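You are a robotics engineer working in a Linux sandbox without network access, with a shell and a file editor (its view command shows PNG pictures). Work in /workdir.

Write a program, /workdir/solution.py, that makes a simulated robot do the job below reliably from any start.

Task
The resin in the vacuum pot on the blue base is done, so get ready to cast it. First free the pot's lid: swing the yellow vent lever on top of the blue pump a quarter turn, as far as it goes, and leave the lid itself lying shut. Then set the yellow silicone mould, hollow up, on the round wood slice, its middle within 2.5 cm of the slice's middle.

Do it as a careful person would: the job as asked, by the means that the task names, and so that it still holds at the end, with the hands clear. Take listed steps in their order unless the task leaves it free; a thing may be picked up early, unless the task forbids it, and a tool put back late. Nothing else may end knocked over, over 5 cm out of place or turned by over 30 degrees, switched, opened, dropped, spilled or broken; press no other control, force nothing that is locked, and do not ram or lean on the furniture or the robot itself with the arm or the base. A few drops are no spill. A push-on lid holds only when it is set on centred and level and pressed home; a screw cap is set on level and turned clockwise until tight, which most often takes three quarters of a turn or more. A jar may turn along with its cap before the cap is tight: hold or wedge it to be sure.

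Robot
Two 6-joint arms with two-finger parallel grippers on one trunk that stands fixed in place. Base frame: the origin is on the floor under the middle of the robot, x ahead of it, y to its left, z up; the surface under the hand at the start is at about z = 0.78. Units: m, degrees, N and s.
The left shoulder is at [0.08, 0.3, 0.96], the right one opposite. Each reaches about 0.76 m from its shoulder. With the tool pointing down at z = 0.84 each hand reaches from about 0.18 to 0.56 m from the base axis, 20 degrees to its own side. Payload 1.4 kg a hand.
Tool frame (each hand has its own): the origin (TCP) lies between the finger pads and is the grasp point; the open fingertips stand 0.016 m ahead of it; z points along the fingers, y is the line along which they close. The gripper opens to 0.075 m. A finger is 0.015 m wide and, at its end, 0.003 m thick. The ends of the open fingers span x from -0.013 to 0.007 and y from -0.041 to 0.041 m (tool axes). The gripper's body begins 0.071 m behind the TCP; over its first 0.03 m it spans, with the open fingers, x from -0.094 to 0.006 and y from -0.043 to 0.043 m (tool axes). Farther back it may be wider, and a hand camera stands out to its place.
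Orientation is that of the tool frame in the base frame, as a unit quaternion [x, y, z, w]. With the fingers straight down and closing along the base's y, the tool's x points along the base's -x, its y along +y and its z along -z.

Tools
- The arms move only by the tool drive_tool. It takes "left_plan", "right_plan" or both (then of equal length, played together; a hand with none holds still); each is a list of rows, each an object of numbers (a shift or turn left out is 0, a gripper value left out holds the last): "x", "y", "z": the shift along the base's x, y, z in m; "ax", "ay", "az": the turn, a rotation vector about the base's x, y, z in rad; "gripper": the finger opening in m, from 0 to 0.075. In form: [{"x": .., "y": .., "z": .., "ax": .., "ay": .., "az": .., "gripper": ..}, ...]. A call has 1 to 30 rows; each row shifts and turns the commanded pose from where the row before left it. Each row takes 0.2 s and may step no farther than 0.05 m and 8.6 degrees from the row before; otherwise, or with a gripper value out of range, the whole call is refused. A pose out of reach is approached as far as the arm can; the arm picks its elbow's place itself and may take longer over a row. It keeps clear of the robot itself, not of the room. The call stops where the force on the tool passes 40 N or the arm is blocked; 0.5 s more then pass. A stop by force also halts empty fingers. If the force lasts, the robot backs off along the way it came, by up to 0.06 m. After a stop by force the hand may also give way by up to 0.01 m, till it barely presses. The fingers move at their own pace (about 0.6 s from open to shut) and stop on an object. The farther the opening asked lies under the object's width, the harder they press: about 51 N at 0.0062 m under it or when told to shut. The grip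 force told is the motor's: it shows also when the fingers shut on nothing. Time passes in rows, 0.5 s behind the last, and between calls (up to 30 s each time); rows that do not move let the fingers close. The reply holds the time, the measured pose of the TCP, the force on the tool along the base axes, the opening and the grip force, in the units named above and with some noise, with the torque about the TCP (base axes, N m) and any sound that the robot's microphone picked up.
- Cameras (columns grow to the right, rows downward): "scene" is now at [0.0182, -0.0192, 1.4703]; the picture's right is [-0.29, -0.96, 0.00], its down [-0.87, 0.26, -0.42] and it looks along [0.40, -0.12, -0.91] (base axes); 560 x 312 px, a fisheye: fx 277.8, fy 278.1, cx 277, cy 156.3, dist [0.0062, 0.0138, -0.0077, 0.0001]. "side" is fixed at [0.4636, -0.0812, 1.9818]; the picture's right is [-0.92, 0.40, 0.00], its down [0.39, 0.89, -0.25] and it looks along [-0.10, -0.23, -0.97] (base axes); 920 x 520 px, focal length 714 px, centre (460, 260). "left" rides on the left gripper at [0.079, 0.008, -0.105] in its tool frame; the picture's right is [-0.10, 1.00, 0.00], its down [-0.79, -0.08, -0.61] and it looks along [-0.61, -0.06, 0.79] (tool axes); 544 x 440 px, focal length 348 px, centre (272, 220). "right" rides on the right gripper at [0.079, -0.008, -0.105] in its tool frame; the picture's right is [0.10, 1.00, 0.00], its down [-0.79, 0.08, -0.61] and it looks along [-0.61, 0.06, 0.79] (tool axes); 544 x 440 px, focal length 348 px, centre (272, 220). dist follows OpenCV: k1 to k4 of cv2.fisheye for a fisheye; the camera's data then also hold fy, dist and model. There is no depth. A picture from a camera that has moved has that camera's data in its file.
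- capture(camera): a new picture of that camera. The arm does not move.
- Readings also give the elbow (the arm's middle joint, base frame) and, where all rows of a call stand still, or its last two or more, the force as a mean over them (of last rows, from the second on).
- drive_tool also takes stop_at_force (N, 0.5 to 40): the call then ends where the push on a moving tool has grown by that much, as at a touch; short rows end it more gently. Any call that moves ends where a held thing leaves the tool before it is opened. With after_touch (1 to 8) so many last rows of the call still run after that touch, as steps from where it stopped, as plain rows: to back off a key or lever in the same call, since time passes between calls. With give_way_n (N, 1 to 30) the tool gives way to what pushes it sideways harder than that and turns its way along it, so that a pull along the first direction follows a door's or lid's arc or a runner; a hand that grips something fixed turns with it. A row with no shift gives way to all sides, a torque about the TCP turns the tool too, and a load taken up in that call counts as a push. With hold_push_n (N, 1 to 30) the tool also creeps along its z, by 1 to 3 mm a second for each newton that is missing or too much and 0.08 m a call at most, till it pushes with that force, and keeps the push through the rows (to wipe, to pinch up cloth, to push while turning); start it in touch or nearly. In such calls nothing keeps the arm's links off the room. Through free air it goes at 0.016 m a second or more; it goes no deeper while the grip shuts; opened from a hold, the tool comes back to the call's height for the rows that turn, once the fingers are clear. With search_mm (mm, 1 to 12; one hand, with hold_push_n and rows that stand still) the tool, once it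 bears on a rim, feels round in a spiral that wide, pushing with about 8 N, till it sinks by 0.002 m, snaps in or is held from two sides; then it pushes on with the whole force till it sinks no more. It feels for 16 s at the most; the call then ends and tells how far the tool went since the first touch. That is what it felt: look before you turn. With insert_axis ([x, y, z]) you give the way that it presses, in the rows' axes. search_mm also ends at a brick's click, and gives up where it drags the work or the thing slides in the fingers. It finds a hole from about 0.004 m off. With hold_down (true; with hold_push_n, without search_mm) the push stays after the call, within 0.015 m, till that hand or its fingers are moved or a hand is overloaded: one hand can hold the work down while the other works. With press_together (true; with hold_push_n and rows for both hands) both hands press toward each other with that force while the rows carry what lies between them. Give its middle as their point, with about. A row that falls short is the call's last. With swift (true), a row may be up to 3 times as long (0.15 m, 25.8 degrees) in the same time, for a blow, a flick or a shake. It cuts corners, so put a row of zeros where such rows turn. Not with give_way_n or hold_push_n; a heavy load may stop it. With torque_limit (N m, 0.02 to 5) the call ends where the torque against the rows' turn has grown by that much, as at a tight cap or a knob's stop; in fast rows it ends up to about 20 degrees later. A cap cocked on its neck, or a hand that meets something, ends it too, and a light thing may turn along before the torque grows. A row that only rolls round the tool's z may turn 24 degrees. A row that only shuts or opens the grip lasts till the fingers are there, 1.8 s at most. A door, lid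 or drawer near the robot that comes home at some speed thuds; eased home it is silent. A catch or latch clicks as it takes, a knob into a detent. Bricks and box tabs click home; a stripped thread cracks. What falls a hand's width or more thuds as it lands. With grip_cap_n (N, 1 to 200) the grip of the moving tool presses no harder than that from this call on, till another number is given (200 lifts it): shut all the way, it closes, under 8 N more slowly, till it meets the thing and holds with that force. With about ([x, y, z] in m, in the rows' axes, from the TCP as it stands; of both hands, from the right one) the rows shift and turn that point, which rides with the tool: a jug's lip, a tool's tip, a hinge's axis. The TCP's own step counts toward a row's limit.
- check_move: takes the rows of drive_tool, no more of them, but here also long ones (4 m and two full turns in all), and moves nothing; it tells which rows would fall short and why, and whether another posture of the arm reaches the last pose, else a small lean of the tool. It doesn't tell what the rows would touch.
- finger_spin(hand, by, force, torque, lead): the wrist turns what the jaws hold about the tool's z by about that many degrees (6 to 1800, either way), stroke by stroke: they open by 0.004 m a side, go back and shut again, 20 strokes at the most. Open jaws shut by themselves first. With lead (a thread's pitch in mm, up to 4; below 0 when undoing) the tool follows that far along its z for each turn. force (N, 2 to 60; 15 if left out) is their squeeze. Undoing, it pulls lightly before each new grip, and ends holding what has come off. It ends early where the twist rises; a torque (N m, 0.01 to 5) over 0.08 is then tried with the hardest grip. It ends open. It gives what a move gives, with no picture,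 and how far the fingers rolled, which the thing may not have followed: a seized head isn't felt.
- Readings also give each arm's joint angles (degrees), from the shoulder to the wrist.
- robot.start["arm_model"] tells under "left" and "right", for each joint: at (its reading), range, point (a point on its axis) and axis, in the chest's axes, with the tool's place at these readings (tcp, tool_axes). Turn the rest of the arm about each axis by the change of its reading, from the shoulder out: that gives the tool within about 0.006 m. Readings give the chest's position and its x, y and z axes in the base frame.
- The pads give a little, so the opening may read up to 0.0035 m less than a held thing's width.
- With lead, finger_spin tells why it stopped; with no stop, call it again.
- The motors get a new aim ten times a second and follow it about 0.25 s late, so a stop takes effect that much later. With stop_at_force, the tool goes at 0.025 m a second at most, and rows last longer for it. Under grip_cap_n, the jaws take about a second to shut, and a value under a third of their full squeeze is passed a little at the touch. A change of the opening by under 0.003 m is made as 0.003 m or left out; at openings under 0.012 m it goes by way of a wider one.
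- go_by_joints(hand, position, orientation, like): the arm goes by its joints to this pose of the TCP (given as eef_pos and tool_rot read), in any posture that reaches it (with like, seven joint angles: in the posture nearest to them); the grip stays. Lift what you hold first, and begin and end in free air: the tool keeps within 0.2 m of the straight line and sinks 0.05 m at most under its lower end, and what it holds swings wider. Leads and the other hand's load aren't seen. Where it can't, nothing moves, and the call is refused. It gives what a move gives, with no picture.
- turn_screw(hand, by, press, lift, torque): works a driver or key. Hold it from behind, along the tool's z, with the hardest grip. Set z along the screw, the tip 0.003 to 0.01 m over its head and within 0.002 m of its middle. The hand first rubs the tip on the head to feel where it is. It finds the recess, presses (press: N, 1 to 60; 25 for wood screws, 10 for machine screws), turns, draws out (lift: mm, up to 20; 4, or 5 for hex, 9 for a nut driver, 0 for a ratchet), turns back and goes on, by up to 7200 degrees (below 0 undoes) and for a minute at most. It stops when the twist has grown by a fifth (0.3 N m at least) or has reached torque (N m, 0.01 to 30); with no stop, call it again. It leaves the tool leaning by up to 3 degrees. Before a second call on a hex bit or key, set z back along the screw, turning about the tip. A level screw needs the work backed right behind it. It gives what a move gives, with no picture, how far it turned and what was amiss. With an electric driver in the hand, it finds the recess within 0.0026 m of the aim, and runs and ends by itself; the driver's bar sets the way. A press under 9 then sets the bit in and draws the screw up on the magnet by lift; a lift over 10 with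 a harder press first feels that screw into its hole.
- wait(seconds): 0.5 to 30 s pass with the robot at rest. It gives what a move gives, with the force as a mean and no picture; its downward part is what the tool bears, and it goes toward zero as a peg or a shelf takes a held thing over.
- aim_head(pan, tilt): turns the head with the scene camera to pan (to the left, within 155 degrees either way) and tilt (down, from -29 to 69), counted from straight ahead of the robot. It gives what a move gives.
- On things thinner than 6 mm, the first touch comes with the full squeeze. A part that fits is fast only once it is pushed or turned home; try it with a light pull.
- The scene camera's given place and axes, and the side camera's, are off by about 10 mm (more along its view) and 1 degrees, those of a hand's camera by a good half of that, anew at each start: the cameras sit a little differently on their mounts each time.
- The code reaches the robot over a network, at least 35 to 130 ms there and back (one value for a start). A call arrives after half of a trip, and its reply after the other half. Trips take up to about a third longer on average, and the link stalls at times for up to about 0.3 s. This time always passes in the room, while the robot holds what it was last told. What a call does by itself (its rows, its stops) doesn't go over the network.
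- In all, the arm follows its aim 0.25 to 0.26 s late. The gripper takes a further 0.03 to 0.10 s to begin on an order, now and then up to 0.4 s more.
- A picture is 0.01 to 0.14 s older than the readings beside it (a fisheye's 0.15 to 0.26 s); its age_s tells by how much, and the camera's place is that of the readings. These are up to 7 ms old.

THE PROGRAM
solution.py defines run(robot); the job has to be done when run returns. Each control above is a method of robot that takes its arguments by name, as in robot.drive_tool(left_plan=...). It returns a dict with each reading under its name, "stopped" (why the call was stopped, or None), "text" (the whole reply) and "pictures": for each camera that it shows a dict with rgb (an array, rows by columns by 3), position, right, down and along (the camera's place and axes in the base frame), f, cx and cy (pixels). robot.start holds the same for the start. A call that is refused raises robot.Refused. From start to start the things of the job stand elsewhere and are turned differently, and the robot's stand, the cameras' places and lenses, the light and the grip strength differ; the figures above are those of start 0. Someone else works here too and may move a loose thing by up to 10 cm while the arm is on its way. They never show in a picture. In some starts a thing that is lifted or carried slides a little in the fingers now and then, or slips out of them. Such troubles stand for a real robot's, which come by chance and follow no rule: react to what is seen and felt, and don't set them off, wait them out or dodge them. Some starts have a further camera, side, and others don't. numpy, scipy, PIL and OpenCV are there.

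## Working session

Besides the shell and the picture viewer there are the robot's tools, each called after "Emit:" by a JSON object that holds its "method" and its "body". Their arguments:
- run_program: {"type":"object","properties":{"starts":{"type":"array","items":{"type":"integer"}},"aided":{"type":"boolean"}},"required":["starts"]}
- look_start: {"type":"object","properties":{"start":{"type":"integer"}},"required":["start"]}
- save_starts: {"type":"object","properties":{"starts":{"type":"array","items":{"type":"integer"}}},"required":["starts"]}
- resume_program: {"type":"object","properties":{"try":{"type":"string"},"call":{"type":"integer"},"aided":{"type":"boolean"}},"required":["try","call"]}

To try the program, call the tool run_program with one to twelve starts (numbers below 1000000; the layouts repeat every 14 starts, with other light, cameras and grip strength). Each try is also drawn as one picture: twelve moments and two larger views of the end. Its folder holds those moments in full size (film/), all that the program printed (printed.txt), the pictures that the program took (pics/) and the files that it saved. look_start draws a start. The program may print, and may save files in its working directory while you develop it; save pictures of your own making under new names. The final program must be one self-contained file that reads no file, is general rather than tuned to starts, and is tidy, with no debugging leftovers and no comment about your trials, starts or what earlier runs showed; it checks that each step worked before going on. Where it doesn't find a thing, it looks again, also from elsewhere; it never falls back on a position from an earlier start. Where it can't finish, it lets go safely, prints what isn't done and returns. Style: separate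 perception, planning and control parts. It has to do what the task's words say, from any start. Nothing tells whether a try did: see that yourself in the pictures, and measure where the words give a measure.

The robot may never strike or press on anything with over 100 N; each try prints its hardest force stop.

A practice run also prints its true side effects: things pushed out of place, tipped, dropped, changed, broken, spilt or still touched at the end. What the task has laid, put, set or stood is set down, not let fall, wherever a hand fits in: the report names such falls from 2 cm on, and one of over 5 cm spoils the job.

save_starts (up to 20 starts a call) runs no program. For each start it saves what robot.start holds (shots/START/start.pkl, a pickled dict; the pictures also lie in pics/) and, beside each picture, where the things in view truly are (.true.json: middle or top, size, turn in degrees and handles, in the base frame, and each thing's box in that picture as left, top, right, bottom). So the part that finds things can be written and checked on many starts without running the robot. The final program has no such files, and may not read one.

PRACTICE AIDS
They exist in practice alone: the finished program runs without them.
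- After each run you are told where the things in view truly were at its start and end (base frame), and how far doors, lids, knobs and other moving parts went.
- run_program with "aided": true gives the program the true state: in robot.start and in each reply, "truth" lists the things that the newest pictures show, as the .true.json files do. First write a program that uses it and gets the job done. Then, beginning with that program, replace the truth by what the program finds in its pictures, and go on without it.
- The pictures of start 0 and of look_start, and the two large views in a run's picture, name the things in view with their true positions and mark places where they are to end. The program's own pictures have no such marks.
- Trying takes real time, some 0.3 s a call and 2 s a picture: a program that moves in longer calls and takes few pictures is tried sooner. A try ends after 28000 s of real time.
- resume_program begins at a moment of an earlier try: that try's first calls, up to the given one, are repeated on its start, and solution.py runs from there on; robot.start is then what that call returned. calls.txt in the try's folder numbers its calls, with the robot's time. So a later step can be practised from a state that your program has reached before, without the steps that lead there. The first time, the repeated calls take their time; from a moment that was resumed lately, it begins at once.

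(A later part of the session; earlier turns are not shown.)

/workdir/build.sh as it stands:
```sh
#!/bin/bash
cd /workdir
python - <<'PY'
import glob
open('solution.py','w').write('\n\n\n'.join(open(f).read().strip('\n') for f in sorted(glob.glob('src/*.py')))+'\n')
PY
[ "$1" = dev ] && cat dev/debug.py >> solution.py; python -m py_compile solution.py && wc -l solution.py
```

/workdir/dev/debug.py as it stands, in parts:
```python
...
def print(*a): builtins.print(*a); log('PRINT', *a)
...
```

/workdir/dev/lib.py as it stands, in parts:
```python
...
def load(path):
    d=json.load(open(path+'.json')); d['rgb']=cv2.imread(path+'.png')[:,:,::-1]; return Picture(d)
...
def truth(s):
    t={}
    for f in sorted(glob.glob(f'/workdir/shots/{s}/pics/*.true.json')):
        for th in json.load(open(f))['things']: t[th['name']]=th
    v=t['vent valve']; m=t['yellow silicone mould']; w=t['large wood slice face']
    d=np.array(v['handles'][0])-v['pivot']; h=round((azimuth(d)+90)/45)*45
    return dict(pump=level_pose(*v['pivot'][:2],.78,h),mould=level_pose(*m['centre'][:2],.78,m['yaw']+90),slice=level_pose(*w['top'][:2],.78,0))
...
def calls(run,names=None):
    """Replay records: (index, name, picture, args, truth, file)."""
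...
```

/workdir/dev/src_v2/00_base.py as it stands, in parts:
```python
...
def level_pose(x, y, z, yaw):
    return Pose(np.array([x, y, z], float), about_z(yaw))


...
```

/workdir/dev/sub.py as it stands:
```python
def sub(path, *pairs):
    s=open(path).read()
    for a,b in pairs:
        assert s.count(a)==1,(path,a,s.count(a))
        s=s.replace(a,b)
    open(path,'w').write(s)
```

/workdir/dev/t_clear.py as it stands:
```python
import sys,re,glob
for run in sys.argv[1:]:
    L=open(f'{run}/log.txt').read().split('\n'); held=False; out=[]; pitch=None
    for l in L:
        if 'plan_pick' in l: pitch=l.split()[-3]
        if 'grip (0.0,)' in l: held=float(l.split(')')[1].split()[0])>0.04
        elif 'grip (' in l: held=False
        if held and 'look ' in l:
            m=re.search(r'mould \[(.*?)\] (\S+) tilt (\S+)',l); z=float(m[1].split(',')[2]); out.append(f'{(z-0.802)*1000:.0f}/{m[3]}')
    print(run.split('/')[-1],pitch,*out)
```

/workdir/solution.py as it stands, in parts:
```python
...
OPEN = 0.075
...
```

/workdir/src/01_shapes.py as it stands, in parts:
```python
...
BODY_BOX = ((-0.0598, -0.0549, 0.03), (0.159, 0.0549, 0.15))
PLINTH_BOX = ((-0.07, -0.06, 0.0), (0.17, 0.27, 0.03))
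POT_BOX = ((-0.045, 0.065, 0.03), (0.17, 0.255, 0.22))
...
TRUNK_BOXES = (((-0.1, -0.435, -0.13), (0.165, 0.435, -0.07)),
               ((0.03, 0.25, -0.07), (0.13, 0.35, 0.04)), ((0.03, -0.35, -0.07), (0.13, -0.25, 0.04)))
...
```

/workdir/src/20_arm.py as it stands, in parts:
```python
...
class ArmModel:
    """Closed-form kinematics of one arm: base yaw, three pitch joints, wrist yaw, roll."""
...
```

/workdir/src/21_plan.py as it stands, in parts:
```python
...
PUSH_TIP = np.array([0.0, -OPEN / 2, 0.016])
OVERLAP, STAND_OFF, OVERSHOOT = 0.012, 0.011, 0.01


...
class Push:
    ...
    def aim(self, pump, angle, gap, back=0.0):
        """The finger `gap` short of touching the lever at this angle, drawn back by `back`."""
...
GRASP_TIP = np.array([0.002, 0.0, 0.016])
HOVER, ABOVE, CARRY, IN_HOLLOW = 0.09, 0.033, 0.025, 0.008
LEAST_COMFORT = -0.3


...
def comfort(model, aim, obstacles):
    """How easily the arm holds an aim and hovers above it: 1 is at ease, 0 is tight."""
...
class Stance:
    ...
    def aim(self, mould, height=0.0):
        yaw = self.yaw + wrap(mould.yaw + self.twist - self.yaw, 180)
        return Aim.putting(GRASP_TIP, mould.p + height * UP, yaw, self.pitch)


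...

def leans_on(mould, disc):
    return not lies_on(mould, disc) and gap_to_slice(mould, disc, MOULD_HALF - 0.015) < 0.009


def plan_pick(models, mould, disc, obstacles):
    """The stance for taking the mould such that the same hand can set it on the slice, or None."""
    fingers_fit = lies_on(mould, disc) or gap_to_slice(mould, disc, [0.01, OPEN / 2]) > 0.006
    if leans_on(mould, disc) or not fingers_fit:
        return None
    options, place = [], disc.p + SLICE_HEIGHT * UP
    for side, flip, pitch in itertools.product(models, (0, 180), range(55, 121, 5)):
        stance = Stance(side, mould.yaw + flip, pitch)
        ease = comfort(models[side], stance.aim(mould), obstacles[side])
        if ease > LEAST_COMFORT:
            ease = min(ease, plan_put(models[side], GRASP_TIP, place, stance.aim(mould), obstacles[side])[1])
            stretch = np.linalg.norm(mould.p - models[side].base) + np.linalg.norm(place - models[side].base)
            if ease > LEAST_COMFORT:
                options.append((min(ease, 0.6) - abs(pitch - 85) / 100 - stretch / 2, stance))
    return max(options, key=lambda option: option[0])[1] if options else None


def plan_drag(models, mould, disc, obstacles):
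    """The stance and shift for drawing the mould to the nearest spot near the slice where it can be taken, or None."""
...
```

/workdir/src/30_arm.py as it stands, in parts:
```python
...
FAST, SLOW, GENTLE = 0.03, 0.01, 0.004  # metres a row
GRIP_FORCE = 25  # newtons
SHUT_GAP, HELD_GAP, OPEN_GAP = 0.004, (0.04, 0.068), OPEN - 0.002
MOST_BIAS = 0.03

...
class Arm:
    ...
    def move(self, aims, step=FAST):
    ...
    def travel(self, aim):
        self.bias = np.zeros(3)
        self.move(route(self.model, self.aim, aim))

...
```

```bash
cd /workdir; python dev/rs.py runs/026_* | cut -c1-200; python dev/t_clear.py runs/026*; cat > dev/t_slice.py <<'EOF'
import sys,pickle
for run in sys.argv[1:]:
    recs=pickle.load(open(f'{run}/calls.pkl','rb')); out=[]
    for r in recs:
        if r[1]=='find_mould' and r[4]==3:
            T=r[-1]; s=T.get('large wood slice face',{}).get('top'); m=T['yellow silicone mould']['centre']
            out.append(f"[{r[0]}] m{[round(x*1000) for x in m]} s{s and [round(x*1000) for x in s[:2]]}")
    print(run,*out[-4:],sep='\n   ')
EOF
python dev/t_slice.py runs/026_start{105,108,111}; for s in 108 111; do cut -c1-200 runs/026_start$s/log.txt | tail -22 | grep -v find_; done
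```

```text
026_start100 F18 dz-0..0 dxy3 P p0 p0 p0 p0 p89 m s PICK 27 100 comfort 0.58 m m m m G0.0543 m s m s m s G0.075 m s <[110] END t=136.4 lever 90.0 mould [0.36, -0.171, 0.802] 30.0 tilt 0>
026_start101 F20 dz-1..0 dxy5 P p0 p0 p0 p0 p89 m s PICK 335 105 comfort 0.48 m m m G0.0545 m s m s G0.0751 m s <[92] END t=116.7 lever 90.0 mould [0.247, 0.208, 0.802] 140.0 tilt 0>
026_start102 F15 dz-4..-2 dxy4 P p0 p1 p0 p0 p88 m s PICK 345 75 comfort 0.77 m m <[68] PRINT Setback: the mould lies where the hand must stand differently.> PICK 343 105 comfort 0.77 m m m G0.0544 m 
026_start103 F18 dz-1..-0 dxy5 P p0 p0 p0 p0 p89 m s PICK 288 85 comfort 1.00 m m m m G0.0542 m s m s G0.075 m s <[99] END t=118.6 lever 90.0 mould [0.392, 0.155, 0.802] -157.0 tilt 0>
026_start104 F18 dz-0..1 dxy5 P p0 p0 p0 p0 p89 m s PICK 8 110 comfort 0.86 m m m G0.0542 m s m s G0.075 m s <[87] END t=114.1 lever 90.0 mould [0.395, 0.08, 0.802] 161.0 tilt 0>
026_start105 F15 dz-0..0 dxy4 P p0 p0 p0 p0 p89 m s PICK 324 105 comfort 0.75 m m m G0.0546 m s- m s m s G0.075 m s <[93] END t=121.5 lever 90.0 mould [0.415, -0.195, 0.802] -164.0 tilt 0>
026_start106 F14 dz-2..-2 dxy4 P p0 p0 p0 p0 p89 m s PICK 333 70 comfort 1.00 m m m G0.0545 m s m s G0.075 m s <[89] END t=107.2 lever 90.0 mould [0.543, 0.145, 0.802] -111.0 tilt 0>
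026_start107 F16 dz-1..2 dxy4 P p0 p2 p0 p0 p89 m s PICK 40 85 comfort 0.98 m m m G0.0546 m s m s G0.0747 m s <[86] END t=111.0 lever 90.0 mould [0.399, -0.156, 0.802] 133.0 tilt 0>
026_start108 F18 dz-0..1 dxy4 P p0 p1 p0 p0 p88 m s PICK 305 120 comfort 0.03 m m m m G0.0545 m s m s- G0.0749 m s <[98] END t=125.8 lever 90.0 mould [0.387, 0.228, 0.802] 164.0 tilt 0>
026_start109 F11 dz-5..0 dxy4 P p0 p1 p0 p0 p89 m s PICK 61 120 comfort 0.55 m m m G0.0546 m s- m s m s- G0.075 m s <[97] END t=126.2 lever 90.0 mould [0.361, -0.253, 0.802] -168.0 tilt 0>
026_start110 F16 dz-15..4 dxy11 P p0 p0 p0 p0 p90 m s PICK 69 85 comfort 1.00 m m m G0.0542 m s m s G0.075 m s <[113] END t=134.8 lever 90.0 mould [0.417, 0.19, 0.802] 132.0 tilt 0>
026_start111 F19 dz0..1 dxy4 P p0 p1 p0 p0 p89 m s PICK 6 75 comfort 0.79 m m m G0.0545 m s m s G0.0751 m s <[89] END t=109.7 lever 90.0 mould [0.356, -0.117, 0.802] 101.0 tilt 0>
026_start100 100 31/3 29/4 27/4
026_start101 105 29/1 28/1
026_start102 105 31/5 34/5
026_start103 85 25/0 28/1
026_start104 110 20/2 23/2
026_start105 105 24/1 23/1 30/0
026_start106 70 24/1 27/1
026_start107 85 28/1 25/2
026_start108 120 14/8 21/7
026_start109 120 27/1 25/1 22/1
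026_start110 85 24/0 30/1
026_start111 75 29/1 23/1
runs/026_start105
   [76] m[414, -177, 826] s[420, -194]
   [80] m[367, -211, 825] s[420, -194]
   [84] m[421, -201, 832] s[420, -194]
   [91] m[415, -195, 802] s[414, -195]
runs/026_start108
   [73] m[231, 275, 788] s[395, 231]
   [85] m[386, 245, 816] s[385, 226]
   [90] m[388, 228, 823] s[385, 226]
   [97] m[387, 228, 802] s[385, 226]
runs/026_start111
   [67] m[475, -44, 788] s[356, -121]
   [75] m[356, -133, 831] s[356, -121]
   [81] m[354, -125, 825] s[356, -121]
   [88] m[356, -117, 802] s[355, -113]
[86]     J left q [ 35.1  32.  107.7  50.  117.7 -69.3] e [-0.1 -0.4  0.6 -0.8 -0.6 -0.3] slack 162 miss [-3.2 -1.9 -2.9] bias [4.  3.  4.9] lev 90.0
[87]     J left q [ 35.5  32.  107.7  49.8 117.7 -68.9] e [ 0.  -0.3 -0.3 -0.3 -0.6 -0.2] slack 165 miss [-3.1  0.3 -2.3] bias [0.8 3.  1.9] lev 90.0
[88]     J left q [ 35.8  32.2 109.2  48.6 117.7 -68.5] e [-0.1 -0.2 -0.2 -0.3 -0.5 -0.3] slack 170 miss [ 2.3 -0.9  3.1] bias [-4.2  3.  -3.1] lev 90.0
[88]   settled miss [ 2.2 -0.8  2.9] bias [-4.2  3.  -3.1] F [0.2 0.3 0. ] lever 90.0
[90] look left tip [379.7 218.4 819.2] q0.74 t=112.1 lever 90.0 mould [0.388, 0.228, 0.823] 164.0 tilt 7
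[90]   tip in mould [-1.3 -3.3  6.6]
[91]     J left q [ 35.8  34.7 110.4  44.8 118.1 -68.2] e [-0.  -1.  -0.1  0.4 -0.1  0.1] slack 173 miss [ 3.1 -1.8 -1.6] bias [-4.2  3.  -3.1] lev 90.0
[92]     J left q [ 35.8  35.  110.3  45.  118.4 -68.2] e [ 0.3 -1.1  0.5  0.4  0.1  0.4] slack 171 miss [ 2.6 -2.9 -1.3] bias [-1.2  3.  -3.1] lev 90.0
[92]   settled miss [ 2.6 -2.9 -1.6] bias [-1.2  3.  -3.1] F [-2.9  1.2  3.6] lever 90.0
[94]   grip (0.075,) 0.0749 F [-3.   1.7  1.8]
[95]     J left q [ 35.8  29.4 105.3  56.7 118.4 -68.3] e [-0.   0.9  0.4 -0.5  0.2  0. ] slack 155 miss [ 1.5 -1.3  5.4] bias [0. 0. 0.] lev 90.0
[97] look left tip [381.3 219.6 852.7] q0.92 t=120.1 lever 90.0 mould [0.387, 0.228, 0.802] 164.0 tilt 0
[97]   tip in mould [-0.9  1.1 59. ]
[97] shows_hollow True
[98]     J left q [  0.8 -11.7 109.1  57.7  90.    0.1] e [ 0.9 -0.2  0.2  0.2 -0.   0.1] slack 168 miss [2.1 4.8 0.1] bias [0. 0. 0.] lev 90.0
[98] PRINT Done: the pot is vented and the mould lies on the slice.
[98] END t=125.8 lever 90.0 mould [0.387, 0.228, 0.802] 164.0 tilt 0
[77]     J right q [ 31.7  20.1 112.6  33.4  96.3  24.7] e [-0.2 -0.5 -0.3  0.4 -0.2 -0.4] slack 181 miss [-3.2 -2.3 -3.4] bias [ 1.7  2.6 -0.3] lev 90.0
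[78]     J right q [ 31.7  20.1 114.6  32.3  96.3  24.8] e [-0.3  0.1 -0.1  0.5 -0.2 -0.4] slack 188 miss [4.1 1.9 4.1] bias [-3.3  0.3 -3.9] lev 90.0
[79]     J right q [ 31.5  20.1 114.1  32.7  96.2  24.7] e [-0.2 -0.1  0.7 -0.2 -0.2 -0.2] slack 183 miss [2.1 2.3 2.5] bias [0.9 0.3 0.3] lev 90.0
[79]   settled miss [2.2 2.3 2.5] bias [0.9 0.3 0.3] F [-2.  -1.9 -2. ] lever 90.0
[81] look right tip [ 357.1 -119.6  820.4] q0.95 t=96.0 lever 90.0 mould [0.354, -0.125, 0.825] 99.0 tilt 1
[81]   tip in mould [-0.4 -1.9  1.8]
[82]     J right q [ 31.7  22.6 115.6  28.1  96.3  24.8] e [-0.1 -0.6 -0.2  0.7 -0.2 -0.2] slack 192 miss [-1.4 -0.8 -4.2] bias [0.9 0.3 0.3] lev 90.0
[83]     J right q [ 31.8  23.1 116.   27.   96.3  24.8] e [-0.  -0.6 -0.2  0.5 -0.2 -0.2] slack 193 miss [-1.1 -0.7  0.5] bias [ 0.9  0.3 -4.1] lev 90.0
[83]   settled miss [-1.  -0.7  0.3] bias [ 0.9  0.3 -4.1] F [ 0.8 -0.8  3.1] lever 90.0
[85]   grip (0.075,) 0.0751 F [ 0.6 -0.3  1.3]
[86]     J right q [ 31.6  17.  110.1  39.9  96.3  24.7] e [-0.3  0.3  0.6 -0.4 -0.2 -0.3] slack 170 miss [1.7 2.2 4.8] bias [0. 0. 0.] lev 90.0
[88] look right tip [ 356.9 -118.9  852.7] q0.95 t=103.8 lever 90.0 mould [0.356, -0.117, 0.802] 101.0 tilt 0
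[88]   tip in mould [-3.2 -6.9 53.9]
[88] shows_hollow True
[89]   moved 9 miss [-0.8 -0.5 -0.3] F [ 0.3  0.8 -0.2] t=109.7 lever 90.0 mould [0.356, -0.117, 0.802] 101.0 tilt 0
[89]     J right q [-68.4 -11.5 108.9  57.5  90.2   0. ] e [ 0.2 -0.  -0.  -0.   0.2 -0. ] slack 168 miss [-0.9 -0.3 -0.4] bias [0. 0. 0.] lev 90.0
[89] PRINT Done: the pot is vented and the mould lies on the slice.
[89] END t=109.7 lever 90.0 mould [0.356, -0.117, 0.802] 101.0 tilt 0
```

```bash
cd /workdir; cut -c1-190 runs/026_start108/log.txt | sed -n '/plan_pick/,/^\[86\]/p' | grep -v "shows_h"; ls runs/026_start108/pics | tail -12
```

```text
[56] plan_pick left ; Aim [219.1 281.  792.9] 305 120 comfort 0.03
[57]     J left q [ 27.1  13.5 124.6  68.3 102.9 -24.1] e [-0.4 -0.7 -0.1  0.1 -0.5  0.3] slack 224 miss [-0.2  1.7 -1.2] bias [0. 0. 0.] lev 90.0
[59] look left tip [214.  286.5 869.8] q0.73 t=76.0 lever 90.0 mould [0.231, 0.275, 0.788] -137.0 tilt 0
[59] find_mould [230.4 268.3 778.3] yaw 132.7 up [-0.1  1.4]
[59]   tip in mould [24.5  1.  93. ]
[60]     J left q [ 26.3  28.1 121.4  58.6 100.9 -19. ] e [ 0.4 -0.7  0.7 -0.2  0.4 -0.3] slack 209 miss [ 1.8 -1.1 -0.8] bias [0. 0. 0.] lev 90.0
[60]   settled miss [ 1.4 -0.7 -1. ] bias [0. 0. 0.] F [-4.6  2.5  1.7] lever 90.0
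[62] look left tip [230.  269.9 810.5] q0.74 t=79.3 lever 90.0 mould [0.231, 0.275, 0.788] -137.0 tilt 0
[62] find_mould [225.5 268.5 775.1] yaw 133.0 up [-0.5  1.5]
[62]   tip in mould [-1.2 -3.8 36.5]
[63]     J left q [ 26.7  33.  122.8  52.1 100.6 -18.2] e [ 0.3 -1.4 -0.   0.9  0.5 -0.2] slack 217 miss [-1.7 -0.5 -6.2] bias [0. 0. 0.] lev 90.0
[64]     J left q [ 26.6  33.2 122.8  51.9 100.9 -17.7] e [ 0.2 -2.4 -0.1  2.   0.8  0.3] slack 217 miss [-1.9 -0.6 -5. ] bias [ 0.   0.  -6.5] lev 90.0
[65]     J left q [ 26.7  33.3 122.8  51.9 101.1 -17.5] e [ 0.3 -2.6 -0.1  2.3  1.   0.5] slack 217 miss [-2.  -1.  -4.8] bias [ 0.  0. -8.] lev 90.0
[65]   settled miss [-2.1 -0.9 -5.6] bias [ 0.  0. -8.] F [-1.8  0.  12. ] lever 90.0
[67] look left tip [228.6 269.2 779.6] q0.74 t=84.8 lever 90.0 mould [0.231, 0.275, 0.788] -137.0 tilt 0
[67] find_mould [223.1 268.1 773.2] yaw 133.2 up [-0.   1.8]
[67]   tip in mould [-1.5 -4.6  7.5]
[68]     J left q [ 26.9  33.6 122.7  51.9 101.2 -16.9] e [ 0.2 -2.5 -0.5  2.8  1.3  0.7] slack 218 miss [-4.2 -1.5 -5.9] bias [ 0.  0. -8.] lev 90.0
[69]     J left q [ 27.3  33.7 122.9  51.3 101.7 -16. ] e [ 0.2 -3.3 -1.4  4.   2.   1.2] slack 222 miss [-4.1 -1.1 -3.8] bias [ -4.3   0.  -14.9] lev 90.0
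[70]     J left q [ 27.3  33.8 122.9  51.2 101.8 -15.9] e [ 0.2 -3.4 -1.4  4.1  2.1  1.3] slack 222 miss [-4.3 -1.5 -3.4] bias [ -4.3   0.  -16. ] lev 90.0
[71]     J left q [ 27.6  33.6 123.3  50.7 102.3 -15.3] e [ 0.1 -3.2 -1.8  4.1  2.8  1.6] slack 225 miss [-4.1 -1.3 -1.9] bias [ -8.   0. -16.] lev 90.0
[71]   settled miss [-4.1 -1.2 -4.2] bias [ -8.   0. -16.] F [ 1.1 -2.1 17.4] lever 90.0
[73] look left tip [228.6 268.6 776.3] q0.74 t=89.5 lever 90.0 mould [0.231, 0.275, 0.788] -137.0 tilt 0
[73] find_mould [222.3 267.4 771.9] yaw 132.8 up [-0.   1.7]
[73]   tip in mould [-1.7 -5.2  5.4]
[75]   grip (0.0,) 0.0545 F [-0.2 -0.5 17.7]
[76]     J left q [ 27.5  30.5 124.3  53.5  99.9 -16.5] e [ 0.   1.1 -0.2 -1.1  0.4  0.4] slack 223 miss [ 5.4  0.2 21.3] bias [ -8.   0. -16.] lev 90.0
[77]     J left q [ 27.1  28.8 123.1  56.4 100.  -17.1] e [ 0.1  0.7  0.3 -1.2  0.2  0.3] slack 216 miss [2.5 0.  9.1] bias [-2.5  0.  -4. ] lev 90.0
[78]     J left q [ 27.2  27.4 122.6  58.4  99.8 -17. ] e [ 0.2  0.8  0.2 -1.1  0.   0.4] slack 215 miss [2.2 0.7 0.4] bias [-2.5  0.   4.9] lev 90.0
[78]   settled miss [2.3 0.7 0.2] bias [-2.5  0.   4.9] F [ 0.3  0.1 -2.3] lever 90.0
[80]     J left q [ 33.8  30.7 114.4  44.9 117.7 -70.4] e [ 0.2  0.7  0.1 -0.3 -0.9  0.4] slack 186 miss [5.7 1.6 0.5] bias [-2.5  0.   4.9] lev 90.0
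[81]     J left q [ 33.5  30.7 114.1  44.9 117.7 -70.8] e [ 0.4  0.   1.1 -0.6 -1.   0.6] slack 182 miss [3.1 1.5 0. ] bias [3.2 0.  4.9] lev 90.0
[82]     J left q [ 33.2  30.7 113.2  44.8 117.8 -71.3] e [ 0.4 -0.4  0.9 -0.8 -0.9  0.4] slack 179 miss [-2.3  3.1 -1.7] bias [6.3 0.  4.9] lev 90.0
[83]     J left q [ 33.   30.7 113.3  44.7 117.8 -71.5] e [ 0.4  0.2 -0.1 -0.3 -1.   0.5] slack 183 miss [-2.5  2.1 -1.5] bias [4.  3.  4.9] lev 90.0
[83]   settled miss [-2.5  2.  -1.6] bias [4.  3.  4.9] F [ 1.5 -2.4 -0.5] lever 90.0
[85] look left tip [378.5 238.2 812.7] q0.74 t=107.9 lever 90.0 mould [0.386, 0.245, 0.816] 164.0 tilt 8
[85] find_mould [376.5 242.3 808.5] yaw 73.6 up [25.4  1.1]
[85]   tip in mould [-2.8  0.1  6. ]
[85] find_slice [380.1 221.5 779.1] yaw 0.3 up [0.1 0.2]
[86]     J left q [ 35.1  32.  107.7  50.  117.7 -69.3] e [-0.1 -0.4  0.6 -0.8 -0.6 -0.3] slack 162 miss [-3.2 -1.9 -2.9] bias [4.  3.  4.9] lev 90.0
074_left.json
074_left.png
080_left.json
080_left.png
087_left.json
087_left.png
101_left.json
101_left.png
107_left.json
107_left.png
115_left.json
115_left.png
```

```bash
cd /workdir; cat dev/t_plan3.py | head -40
```

```text
from lib import *
rng=np.random.default_rng(0)
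for s in range(14):
    d=pickle.load(open(f'shots/{s}/start.pkl','rb')); T=truth(s)
    M={k:ArmModel(d,k) for k in ('left','right')}; t=time.time()
    ob=[(level_pose(0,0,.96,0),b) for b in TRUNK_BOXES]+[(T['pump'],b) for b in (BODY_BOX,POT_BOX,PLINTH_BOX)]; O=dict(left=ob,right=ob)
    st=plan_pick(M,T['mould'],T['slice'],O); res=[]
    print(s,T['mould'].p[:2],T['slice'].p[:2],st,round(comfort(M[st.side],st.aim(T['mould']),ob),2),f'{time.time()-t:.1f}s')
    for k in range(8):
        m=T['mould'].shifted(0.09*heading(45*k))
        if m.p[0]<0.19 or offset(m,T['slice'])<0.085: res.append('-'); continue
        st=plan_pick(M,m,T['slice'],O)
        if st: res.append(f'{comfort(M[st.side],st.aim(m),ob):.1f}')
        else:
            dr=plan_drag(M,m,T['slice'],O); res.append(f'DRAG{m.p[:2]}'+(f'{dr[1]}' if dr else 'NONE'))
    print('    mould moved',*res); res=[]
    for k in range(8):
        w=T['slice'].shifted(0.09*heading(45*k))
        if w.p[0]<0.2 or offset(w,T['mould'])<0.095: res.append('-'); continue
        st=plan_pick(M,T['mould'],w,O)
        if st: res.append(f'{plan_put(M[st.side],GRASP_TIP,w.p+.014*UP,st.aim(T["mould"]),ob)[1]:.1f}')
        else:
            dr=plan_drag(M,T['mould'],w,O); res.append(f'DRAG{w.p[:2]}'+(f'{dr[1]}' if dr else 'NONE'))
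    print('    slice moved',*res)
```

```bash
cd /workdir; python dev/t_plan3.py > /tmp/p120.txt; sed -i 's/range(55, 121, 5)/range(55, 116, 5)/' src/21_plan.py; python dev/t_plan3.py > /tmp/p115.txt; diff <(sed 's/ [0-9.]*s$//' /tmp/p120.txt) <(sed 's/ [0-9.]*s$//' /tmp/p115.txt) | cut -c1-220; cat > /tmp/t.py <<'EOF'
import sys; sys.path.insert(0,'dev')
from lib import *
d=pickle.load(open(f'shots/10/start.pkl','rb')); T=truth(10); M={k:ArmModel(d,k) for k in ('left','right')}
ob=[(level_pose(0,0,.96,0),b) for b in TRUNK_BOXES]+[(T['pump'],b) for b in (BODY_BOX,POT_BOX,PLINTH_BOX)]; O=dict(left=ob,right=ob)
for x,y,yaw in ((.219,.281,125),(.21,.285,125),(.205,.275,133),(.231,.275,133)):
    m=level_pose(x,y,.78,yaw); st=plan_pick(M,m,T['slice'],O); print(x,y,st,st and comfort(M[st.side],st.aim(m),ob), None if st else plan_drag(M,m,T['slice'],O))
EOF
python /tmp/t.py
```

```text
23c23
<     mould moved 1.0 1.0 0.7 -0.3 - -0.3 0.7 1.0
---
>     mould moved 1.0 1.0 0.7 DRAG[ 0.191 -0.077][ 0.131 -0.067  0.   ] - DRAG[ 0.191 -0.205][0.119 0.006 0.   ] 0.7 1.0
34,36c34,36
< 11 [ 0.235 -0.183] [ 0.359 -0.261] Stance(side='right', yaw=np.float64(62.000000000000014), pitch=120, twist=0.0) 0.48
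<     mould moved DRAG[ 0.325 -0.183][-0.01   0.023  0.   ] 1.0 0.3 - - - 0.5 -
<     slice moved 0.9 0.9 0.9 - - 1.0 1.0 0.9
---
> 11 [ 0.235 -0.183] [ 0.359 -0.261] Stance(side='right', yaw=np.float64(62.000000000000014), pitch=115, twist=0.0) 0.39
>     mould moved DRAG[ 0.325 -0.183][-0.01   0.023  0.   ] 1.0 0.3 - - - 0.4 -
>     slice moved 0.9 0.9 0.9 - - 1.0 1.0 1.0
0.219 0.281 Stance(side='left', yaw=np.float64(305.0), pitch=115, twist=0.0) 0.10009014504439151 None
0.21 0.285 Stance(side='left', yaw=np.float64(305.0), pitch=115, twist=0.0) -0.19990985495560878 None
0.205 0.275 Stance(side='left', yaw=np.float64(313.0), pitch=115, twist=0.0) -0.058735458060474026 None
0.231 0.275 Stance(side='left', yaw=np.float64(313.0), pitch=110, twist=0.0) 0.6656437007464241 None
```

```bash
cd /workdir; ./build.sh; grep -n '#' solution.py | cut -c1-170; sed -n '/^class Arm:/,/^class Body/p' solution.py | head -125
```

```text
1383 solution.py
16:# ---------------------------------------------------------------------------
17:# Shapes and geometry
18:# ---------------------------------------------------------------------------
114:# The pump's frame: origin on the table under the lever's pivot, x toward the pump's
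115:# back, y toward the pot.  The shut lever points along -y and opens clockwise to -x.
128:# The mould's and the slice's frames lie in the middle of their undersides; the mould's x runs along it.
138:# The outline of the open +y finger as its hand's camera sees it, in the tool frame.
142:# Outer points of the hand in the tool frame: fingertips, finger roots, palm, motor and camera.
149:# The plate that the arms stand on and their shoulders, in the chest's frame.
168:# ---------------------------------------------------------------------------
169:# Perception
170:# ---------------------------------------------------------------------------
172:# Squares to search: all the table that the arms could reach, and the half-width round a known spot.
664:# ---------------------------------------------------------------------------
665:# Planning
666:# ---------------------------------------------------------------------------
774:# The lever is pushed round with the inner face of the open -y finger, which stays clear of the pot.
824:# The mould is taken across its width, with the fingertips on what it lies on.
921:# ---------------------------------------------------------------------------
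922:# Control
923:# ---------------------------------------------------------------------------
925:FAST, SLOW, GENTLE = 0.03, 0.01, 0.004  # metres a row
926:GRIP_FORCE = 25  # newtons
class Arm:
    """One arm with its gripper and camera.

    The joints are soft, so the arm is sent to its aim plus a `bias` that `settle` learns.
    """

    def __init__(self, robot, side):
        self.robot, self.side = robot, side
        self.model = ArmModel(robot.start, side)
        self._read(robot.start)
        self.command, self.bias, self.interrupted = self.pose, np.zeros(3), False
        self.aim, self.rest_bearing = Aim.of(self.pose), azimuth(self.pose.p - self.model.base)
        self.nominal = Picture(robot.start["pictures"][side]).pose.inverse() @ self.pose
        self.tool, self.tool_quality = self.nominal, 0.0

    def _read(self, reply):
        rotation = Rotation.from_quat(reply[f"{self.side}_tool_rot"]).as_matrix()
        self.pose = Pose(np.array(reply[f"{self.side}_eef_pos"], float), rotation)
        self.gap, self.joints = reply[f"{self.side}_finger_gap"], list(reply[f"{self.side}_joint angles"])

    @property
    def holds(self):
        """Whether the fingers stand as they do round the mould."""
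        return HELD_GAP[0] < self.gap < HELD_GAP[1]

    def _drive(self, rows, **options):
        for done in range(0, len(rows), 30):
            try:
                reply = self.robot.drive_tool(**{f"{self.side}_plan": rows[done:done + 30]}, **options)
                self._read(reply)
                stopped = "the pose is out of reach" if "out of reach" in reply["text"] else reply["stopped"]
            except self.robot.Refused as refusal:
                stopped = str(refusal)
            if stopped:
                self.command, self.aim, self.bias = self.pose, Aim.of(self.pose), np.zeros(3)
                self.interrupted = True
                raise Setback(f"the {self.side} arm was stopped: {stopped}")

    def move(self, aims, step=FAST):
        rows = []
        for aim in map(self.model.within_reach, aims):
            goal = self.model.within_reach(aim.shifted(self.bias)).pose
            shift, rotation = goal.p - self.command.p, turn_between(self.command.R, goal.R)
            count = int(np.ceil(max(np.linalg.norm(shift) / step, np.linalg.norm(rotation) / (200 * step), 1)))
            values = (np.r_[shift, np.radians(rotation)] / count).tolist()
            rows += [dict(zip(("x", "y", "z", "ax", "ay", "az"), values))] * count
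            self.command, self.aim = goal, aim
        self._drive(rows)

    def travel(self, aim):
        self.bias = np.zeros(3)
        self.move(route(self.model, self.aim, aim))

    def lift(self):
        self.bias = np.zeros(3)
        self.move([self.aim.shifted(0.06 * UP)], SLOW)

    def let_go(self):
        """Release what the fingers hold and lift them; empty ones stay shut, so that they push nothing aside."""
        if SHUT_GAP < self.gap < OPEN_GAP:
            self.grip(OPEN)
        self.lift()

    def rest(self):
        """Draw the hand in and open it; after an interrupted move, give the robot its commanded pose anew."""
        self.travel(tucked(self.model, self.rest_bearing))
        if self.gap < OPEN_GAP:
            self.grip(OPEN)
        if self.interrupted:
            self.interrupted = False
            with contextlib.suppress(self.robot.Refused):
                self._read(self.robot.go_by_joints(
                    hand=self.side, position=self.command.p.tolist(),
                    orientation=Rotation.from_matrix(self.command.R).as_quat().tolist(), like=self.joints))

    def miss(self, point):
        """How far a point of the tool is from where the aim wants it."""
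        return self.aim.pose(point) - self.pose(point)

    def settle(self, point, tolerance=0.002, effort=0.03):
        """Work against friction and sag until a point of the tool is in place.

        The bias changes by `effort` at most, which limits the force where something is in the way.
        """
        low, high = np.maximum(self.bias - effort, -MOST_BIAS), np.minimum(self.bias + effort, MOST_BIAS)
        before = np.full(3, np.inf)
        for _ in range(8):
            miss = self.miss(point)
            stuck = np.abs(miss - before) < 0.0007
            nudge = np.sign(miss) * np.clip(np.abs(miss), 0.005 * stuck, 0.012) * (np.abs(miss) > tolerance * 0.7)
            goal = self.model.within_reach(self.aim.shifted(np.clip(self.bias + nudge, low, high)))
            if np.all(np.abs(miss) < tolerance) or np.linalg.norm(goal.p - self.command.p) < 0.001:
                return
            self.bias, before = goal.p - self.aim.p, miss
            self.move([self.aim], SLOW)

    def grip(self, opening):
        self._drive([{"gripper": opening}], grip_cap_n=GRIP_FORCE)
        self._drive([{"gripper": opening}] * 2)

    def wait(self, seconds):
        self._read(self.robot.wait(seconds=seconds))

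    def look(self):
        """A picture whose camera is placed as the fingers in it show, so that it agrees with the arm's readings."""
        self.wait(0.5)
        picture = Picture(self.robot.capture(camera=self.side)["pictures"][self.side])
        if self.gap > OPEN_GAP and self.tool_quality < 0.85:
            tool, quality = locate_tool(picture, self.nominal)
            if quality > self.tool_quality:
                self.tool, self.tool_quality = tool, quality
        picture.pose = picture.pose @ self.nominal @ self.tool.inverse()
        picture.hidden, picture.doubt = gripper_mask(picture, self.tool, self.gap), 3.0
        return picture


class Body:
```

```bash
cd /workdir; cat > /tmp/e8.py <<'EOF'
import sys; sys.path.insert(0,'dev')
from sub import sub
sub('src/21_plan.py',
('''OVERLAP, STAND_OFF, OVERSHOOT = 0.012, 0.011, 0.01
''','''OVERLAP = 0.012  # of finger and lever
STAND_OFF = 0.011  # of the finger from the lever before and after the push
OVERSHOOT = 0.01  # of the finger's aim beyond the stop
'''),
('''HOVER, ABOVE, CARRY, IN_HOLLOW = 0.09, 0.033, 0.025, 0.008
LEAST_COMFORT = -0.3
''','''HOVER, ABOVE, IN_HOLLOW = 0.09, 0.033, 0.008  # heights of the fingertips over the mould's underside
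CARRY = 0.025  # height of the carried mould over the slice
GRASP_PITCHES = range(55, 116, 5)  # tilted back any farther, the palm would come down to the slice's height
LEAST_COMFORT = -0.3
'''),
('(0, 180), range(55, 116, 5))','(0, 180), GRASP_PITCHES)'),
('''def leans_on(mould, disc):
''','''def leans_on(mould, disc):
    """Whether the mould rests partly on the slice's edge."""
'''))
sub('src/30_arm.py',
('''SHUT_GAP, HELD_GAP, OPEN_GAP = 0.004, (0.04, 0.068), OPEN - 0.002
''','''SHUT_GAP, HELD_GAP, OPEN_GAP = 0.004, (0.04, 0.068), OPEN - 0.002  # finger openings
'''),
('''    def move(self, aims, step=FAST):
''','''    def move(self, aims, step=FAST):
        """Go through the aims in straight lines."""
'''),
('''    def travel(self, aim):
''','''    def travel(self, aim):
        """Go a long way, over the things on the table."""
'''))
EOF
python /tmp/e8.py; ./build.sh; awk 'length>120 {print FILENAME": "FNR": "length}' solution.py; grep -nE "open\(|pickle|truth|log\(|FAULT|debug" solution.py; md5sum solution.py; cp solution.py dev/final_v1.py
```

```text
1390 solution.py
191:        red, green, blue = np.log(np.moveaxis(self.rgb, 2, 0) + 10)
01b1cf9a382be01b4a498e9fbfa9d6e2  solution.py
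```

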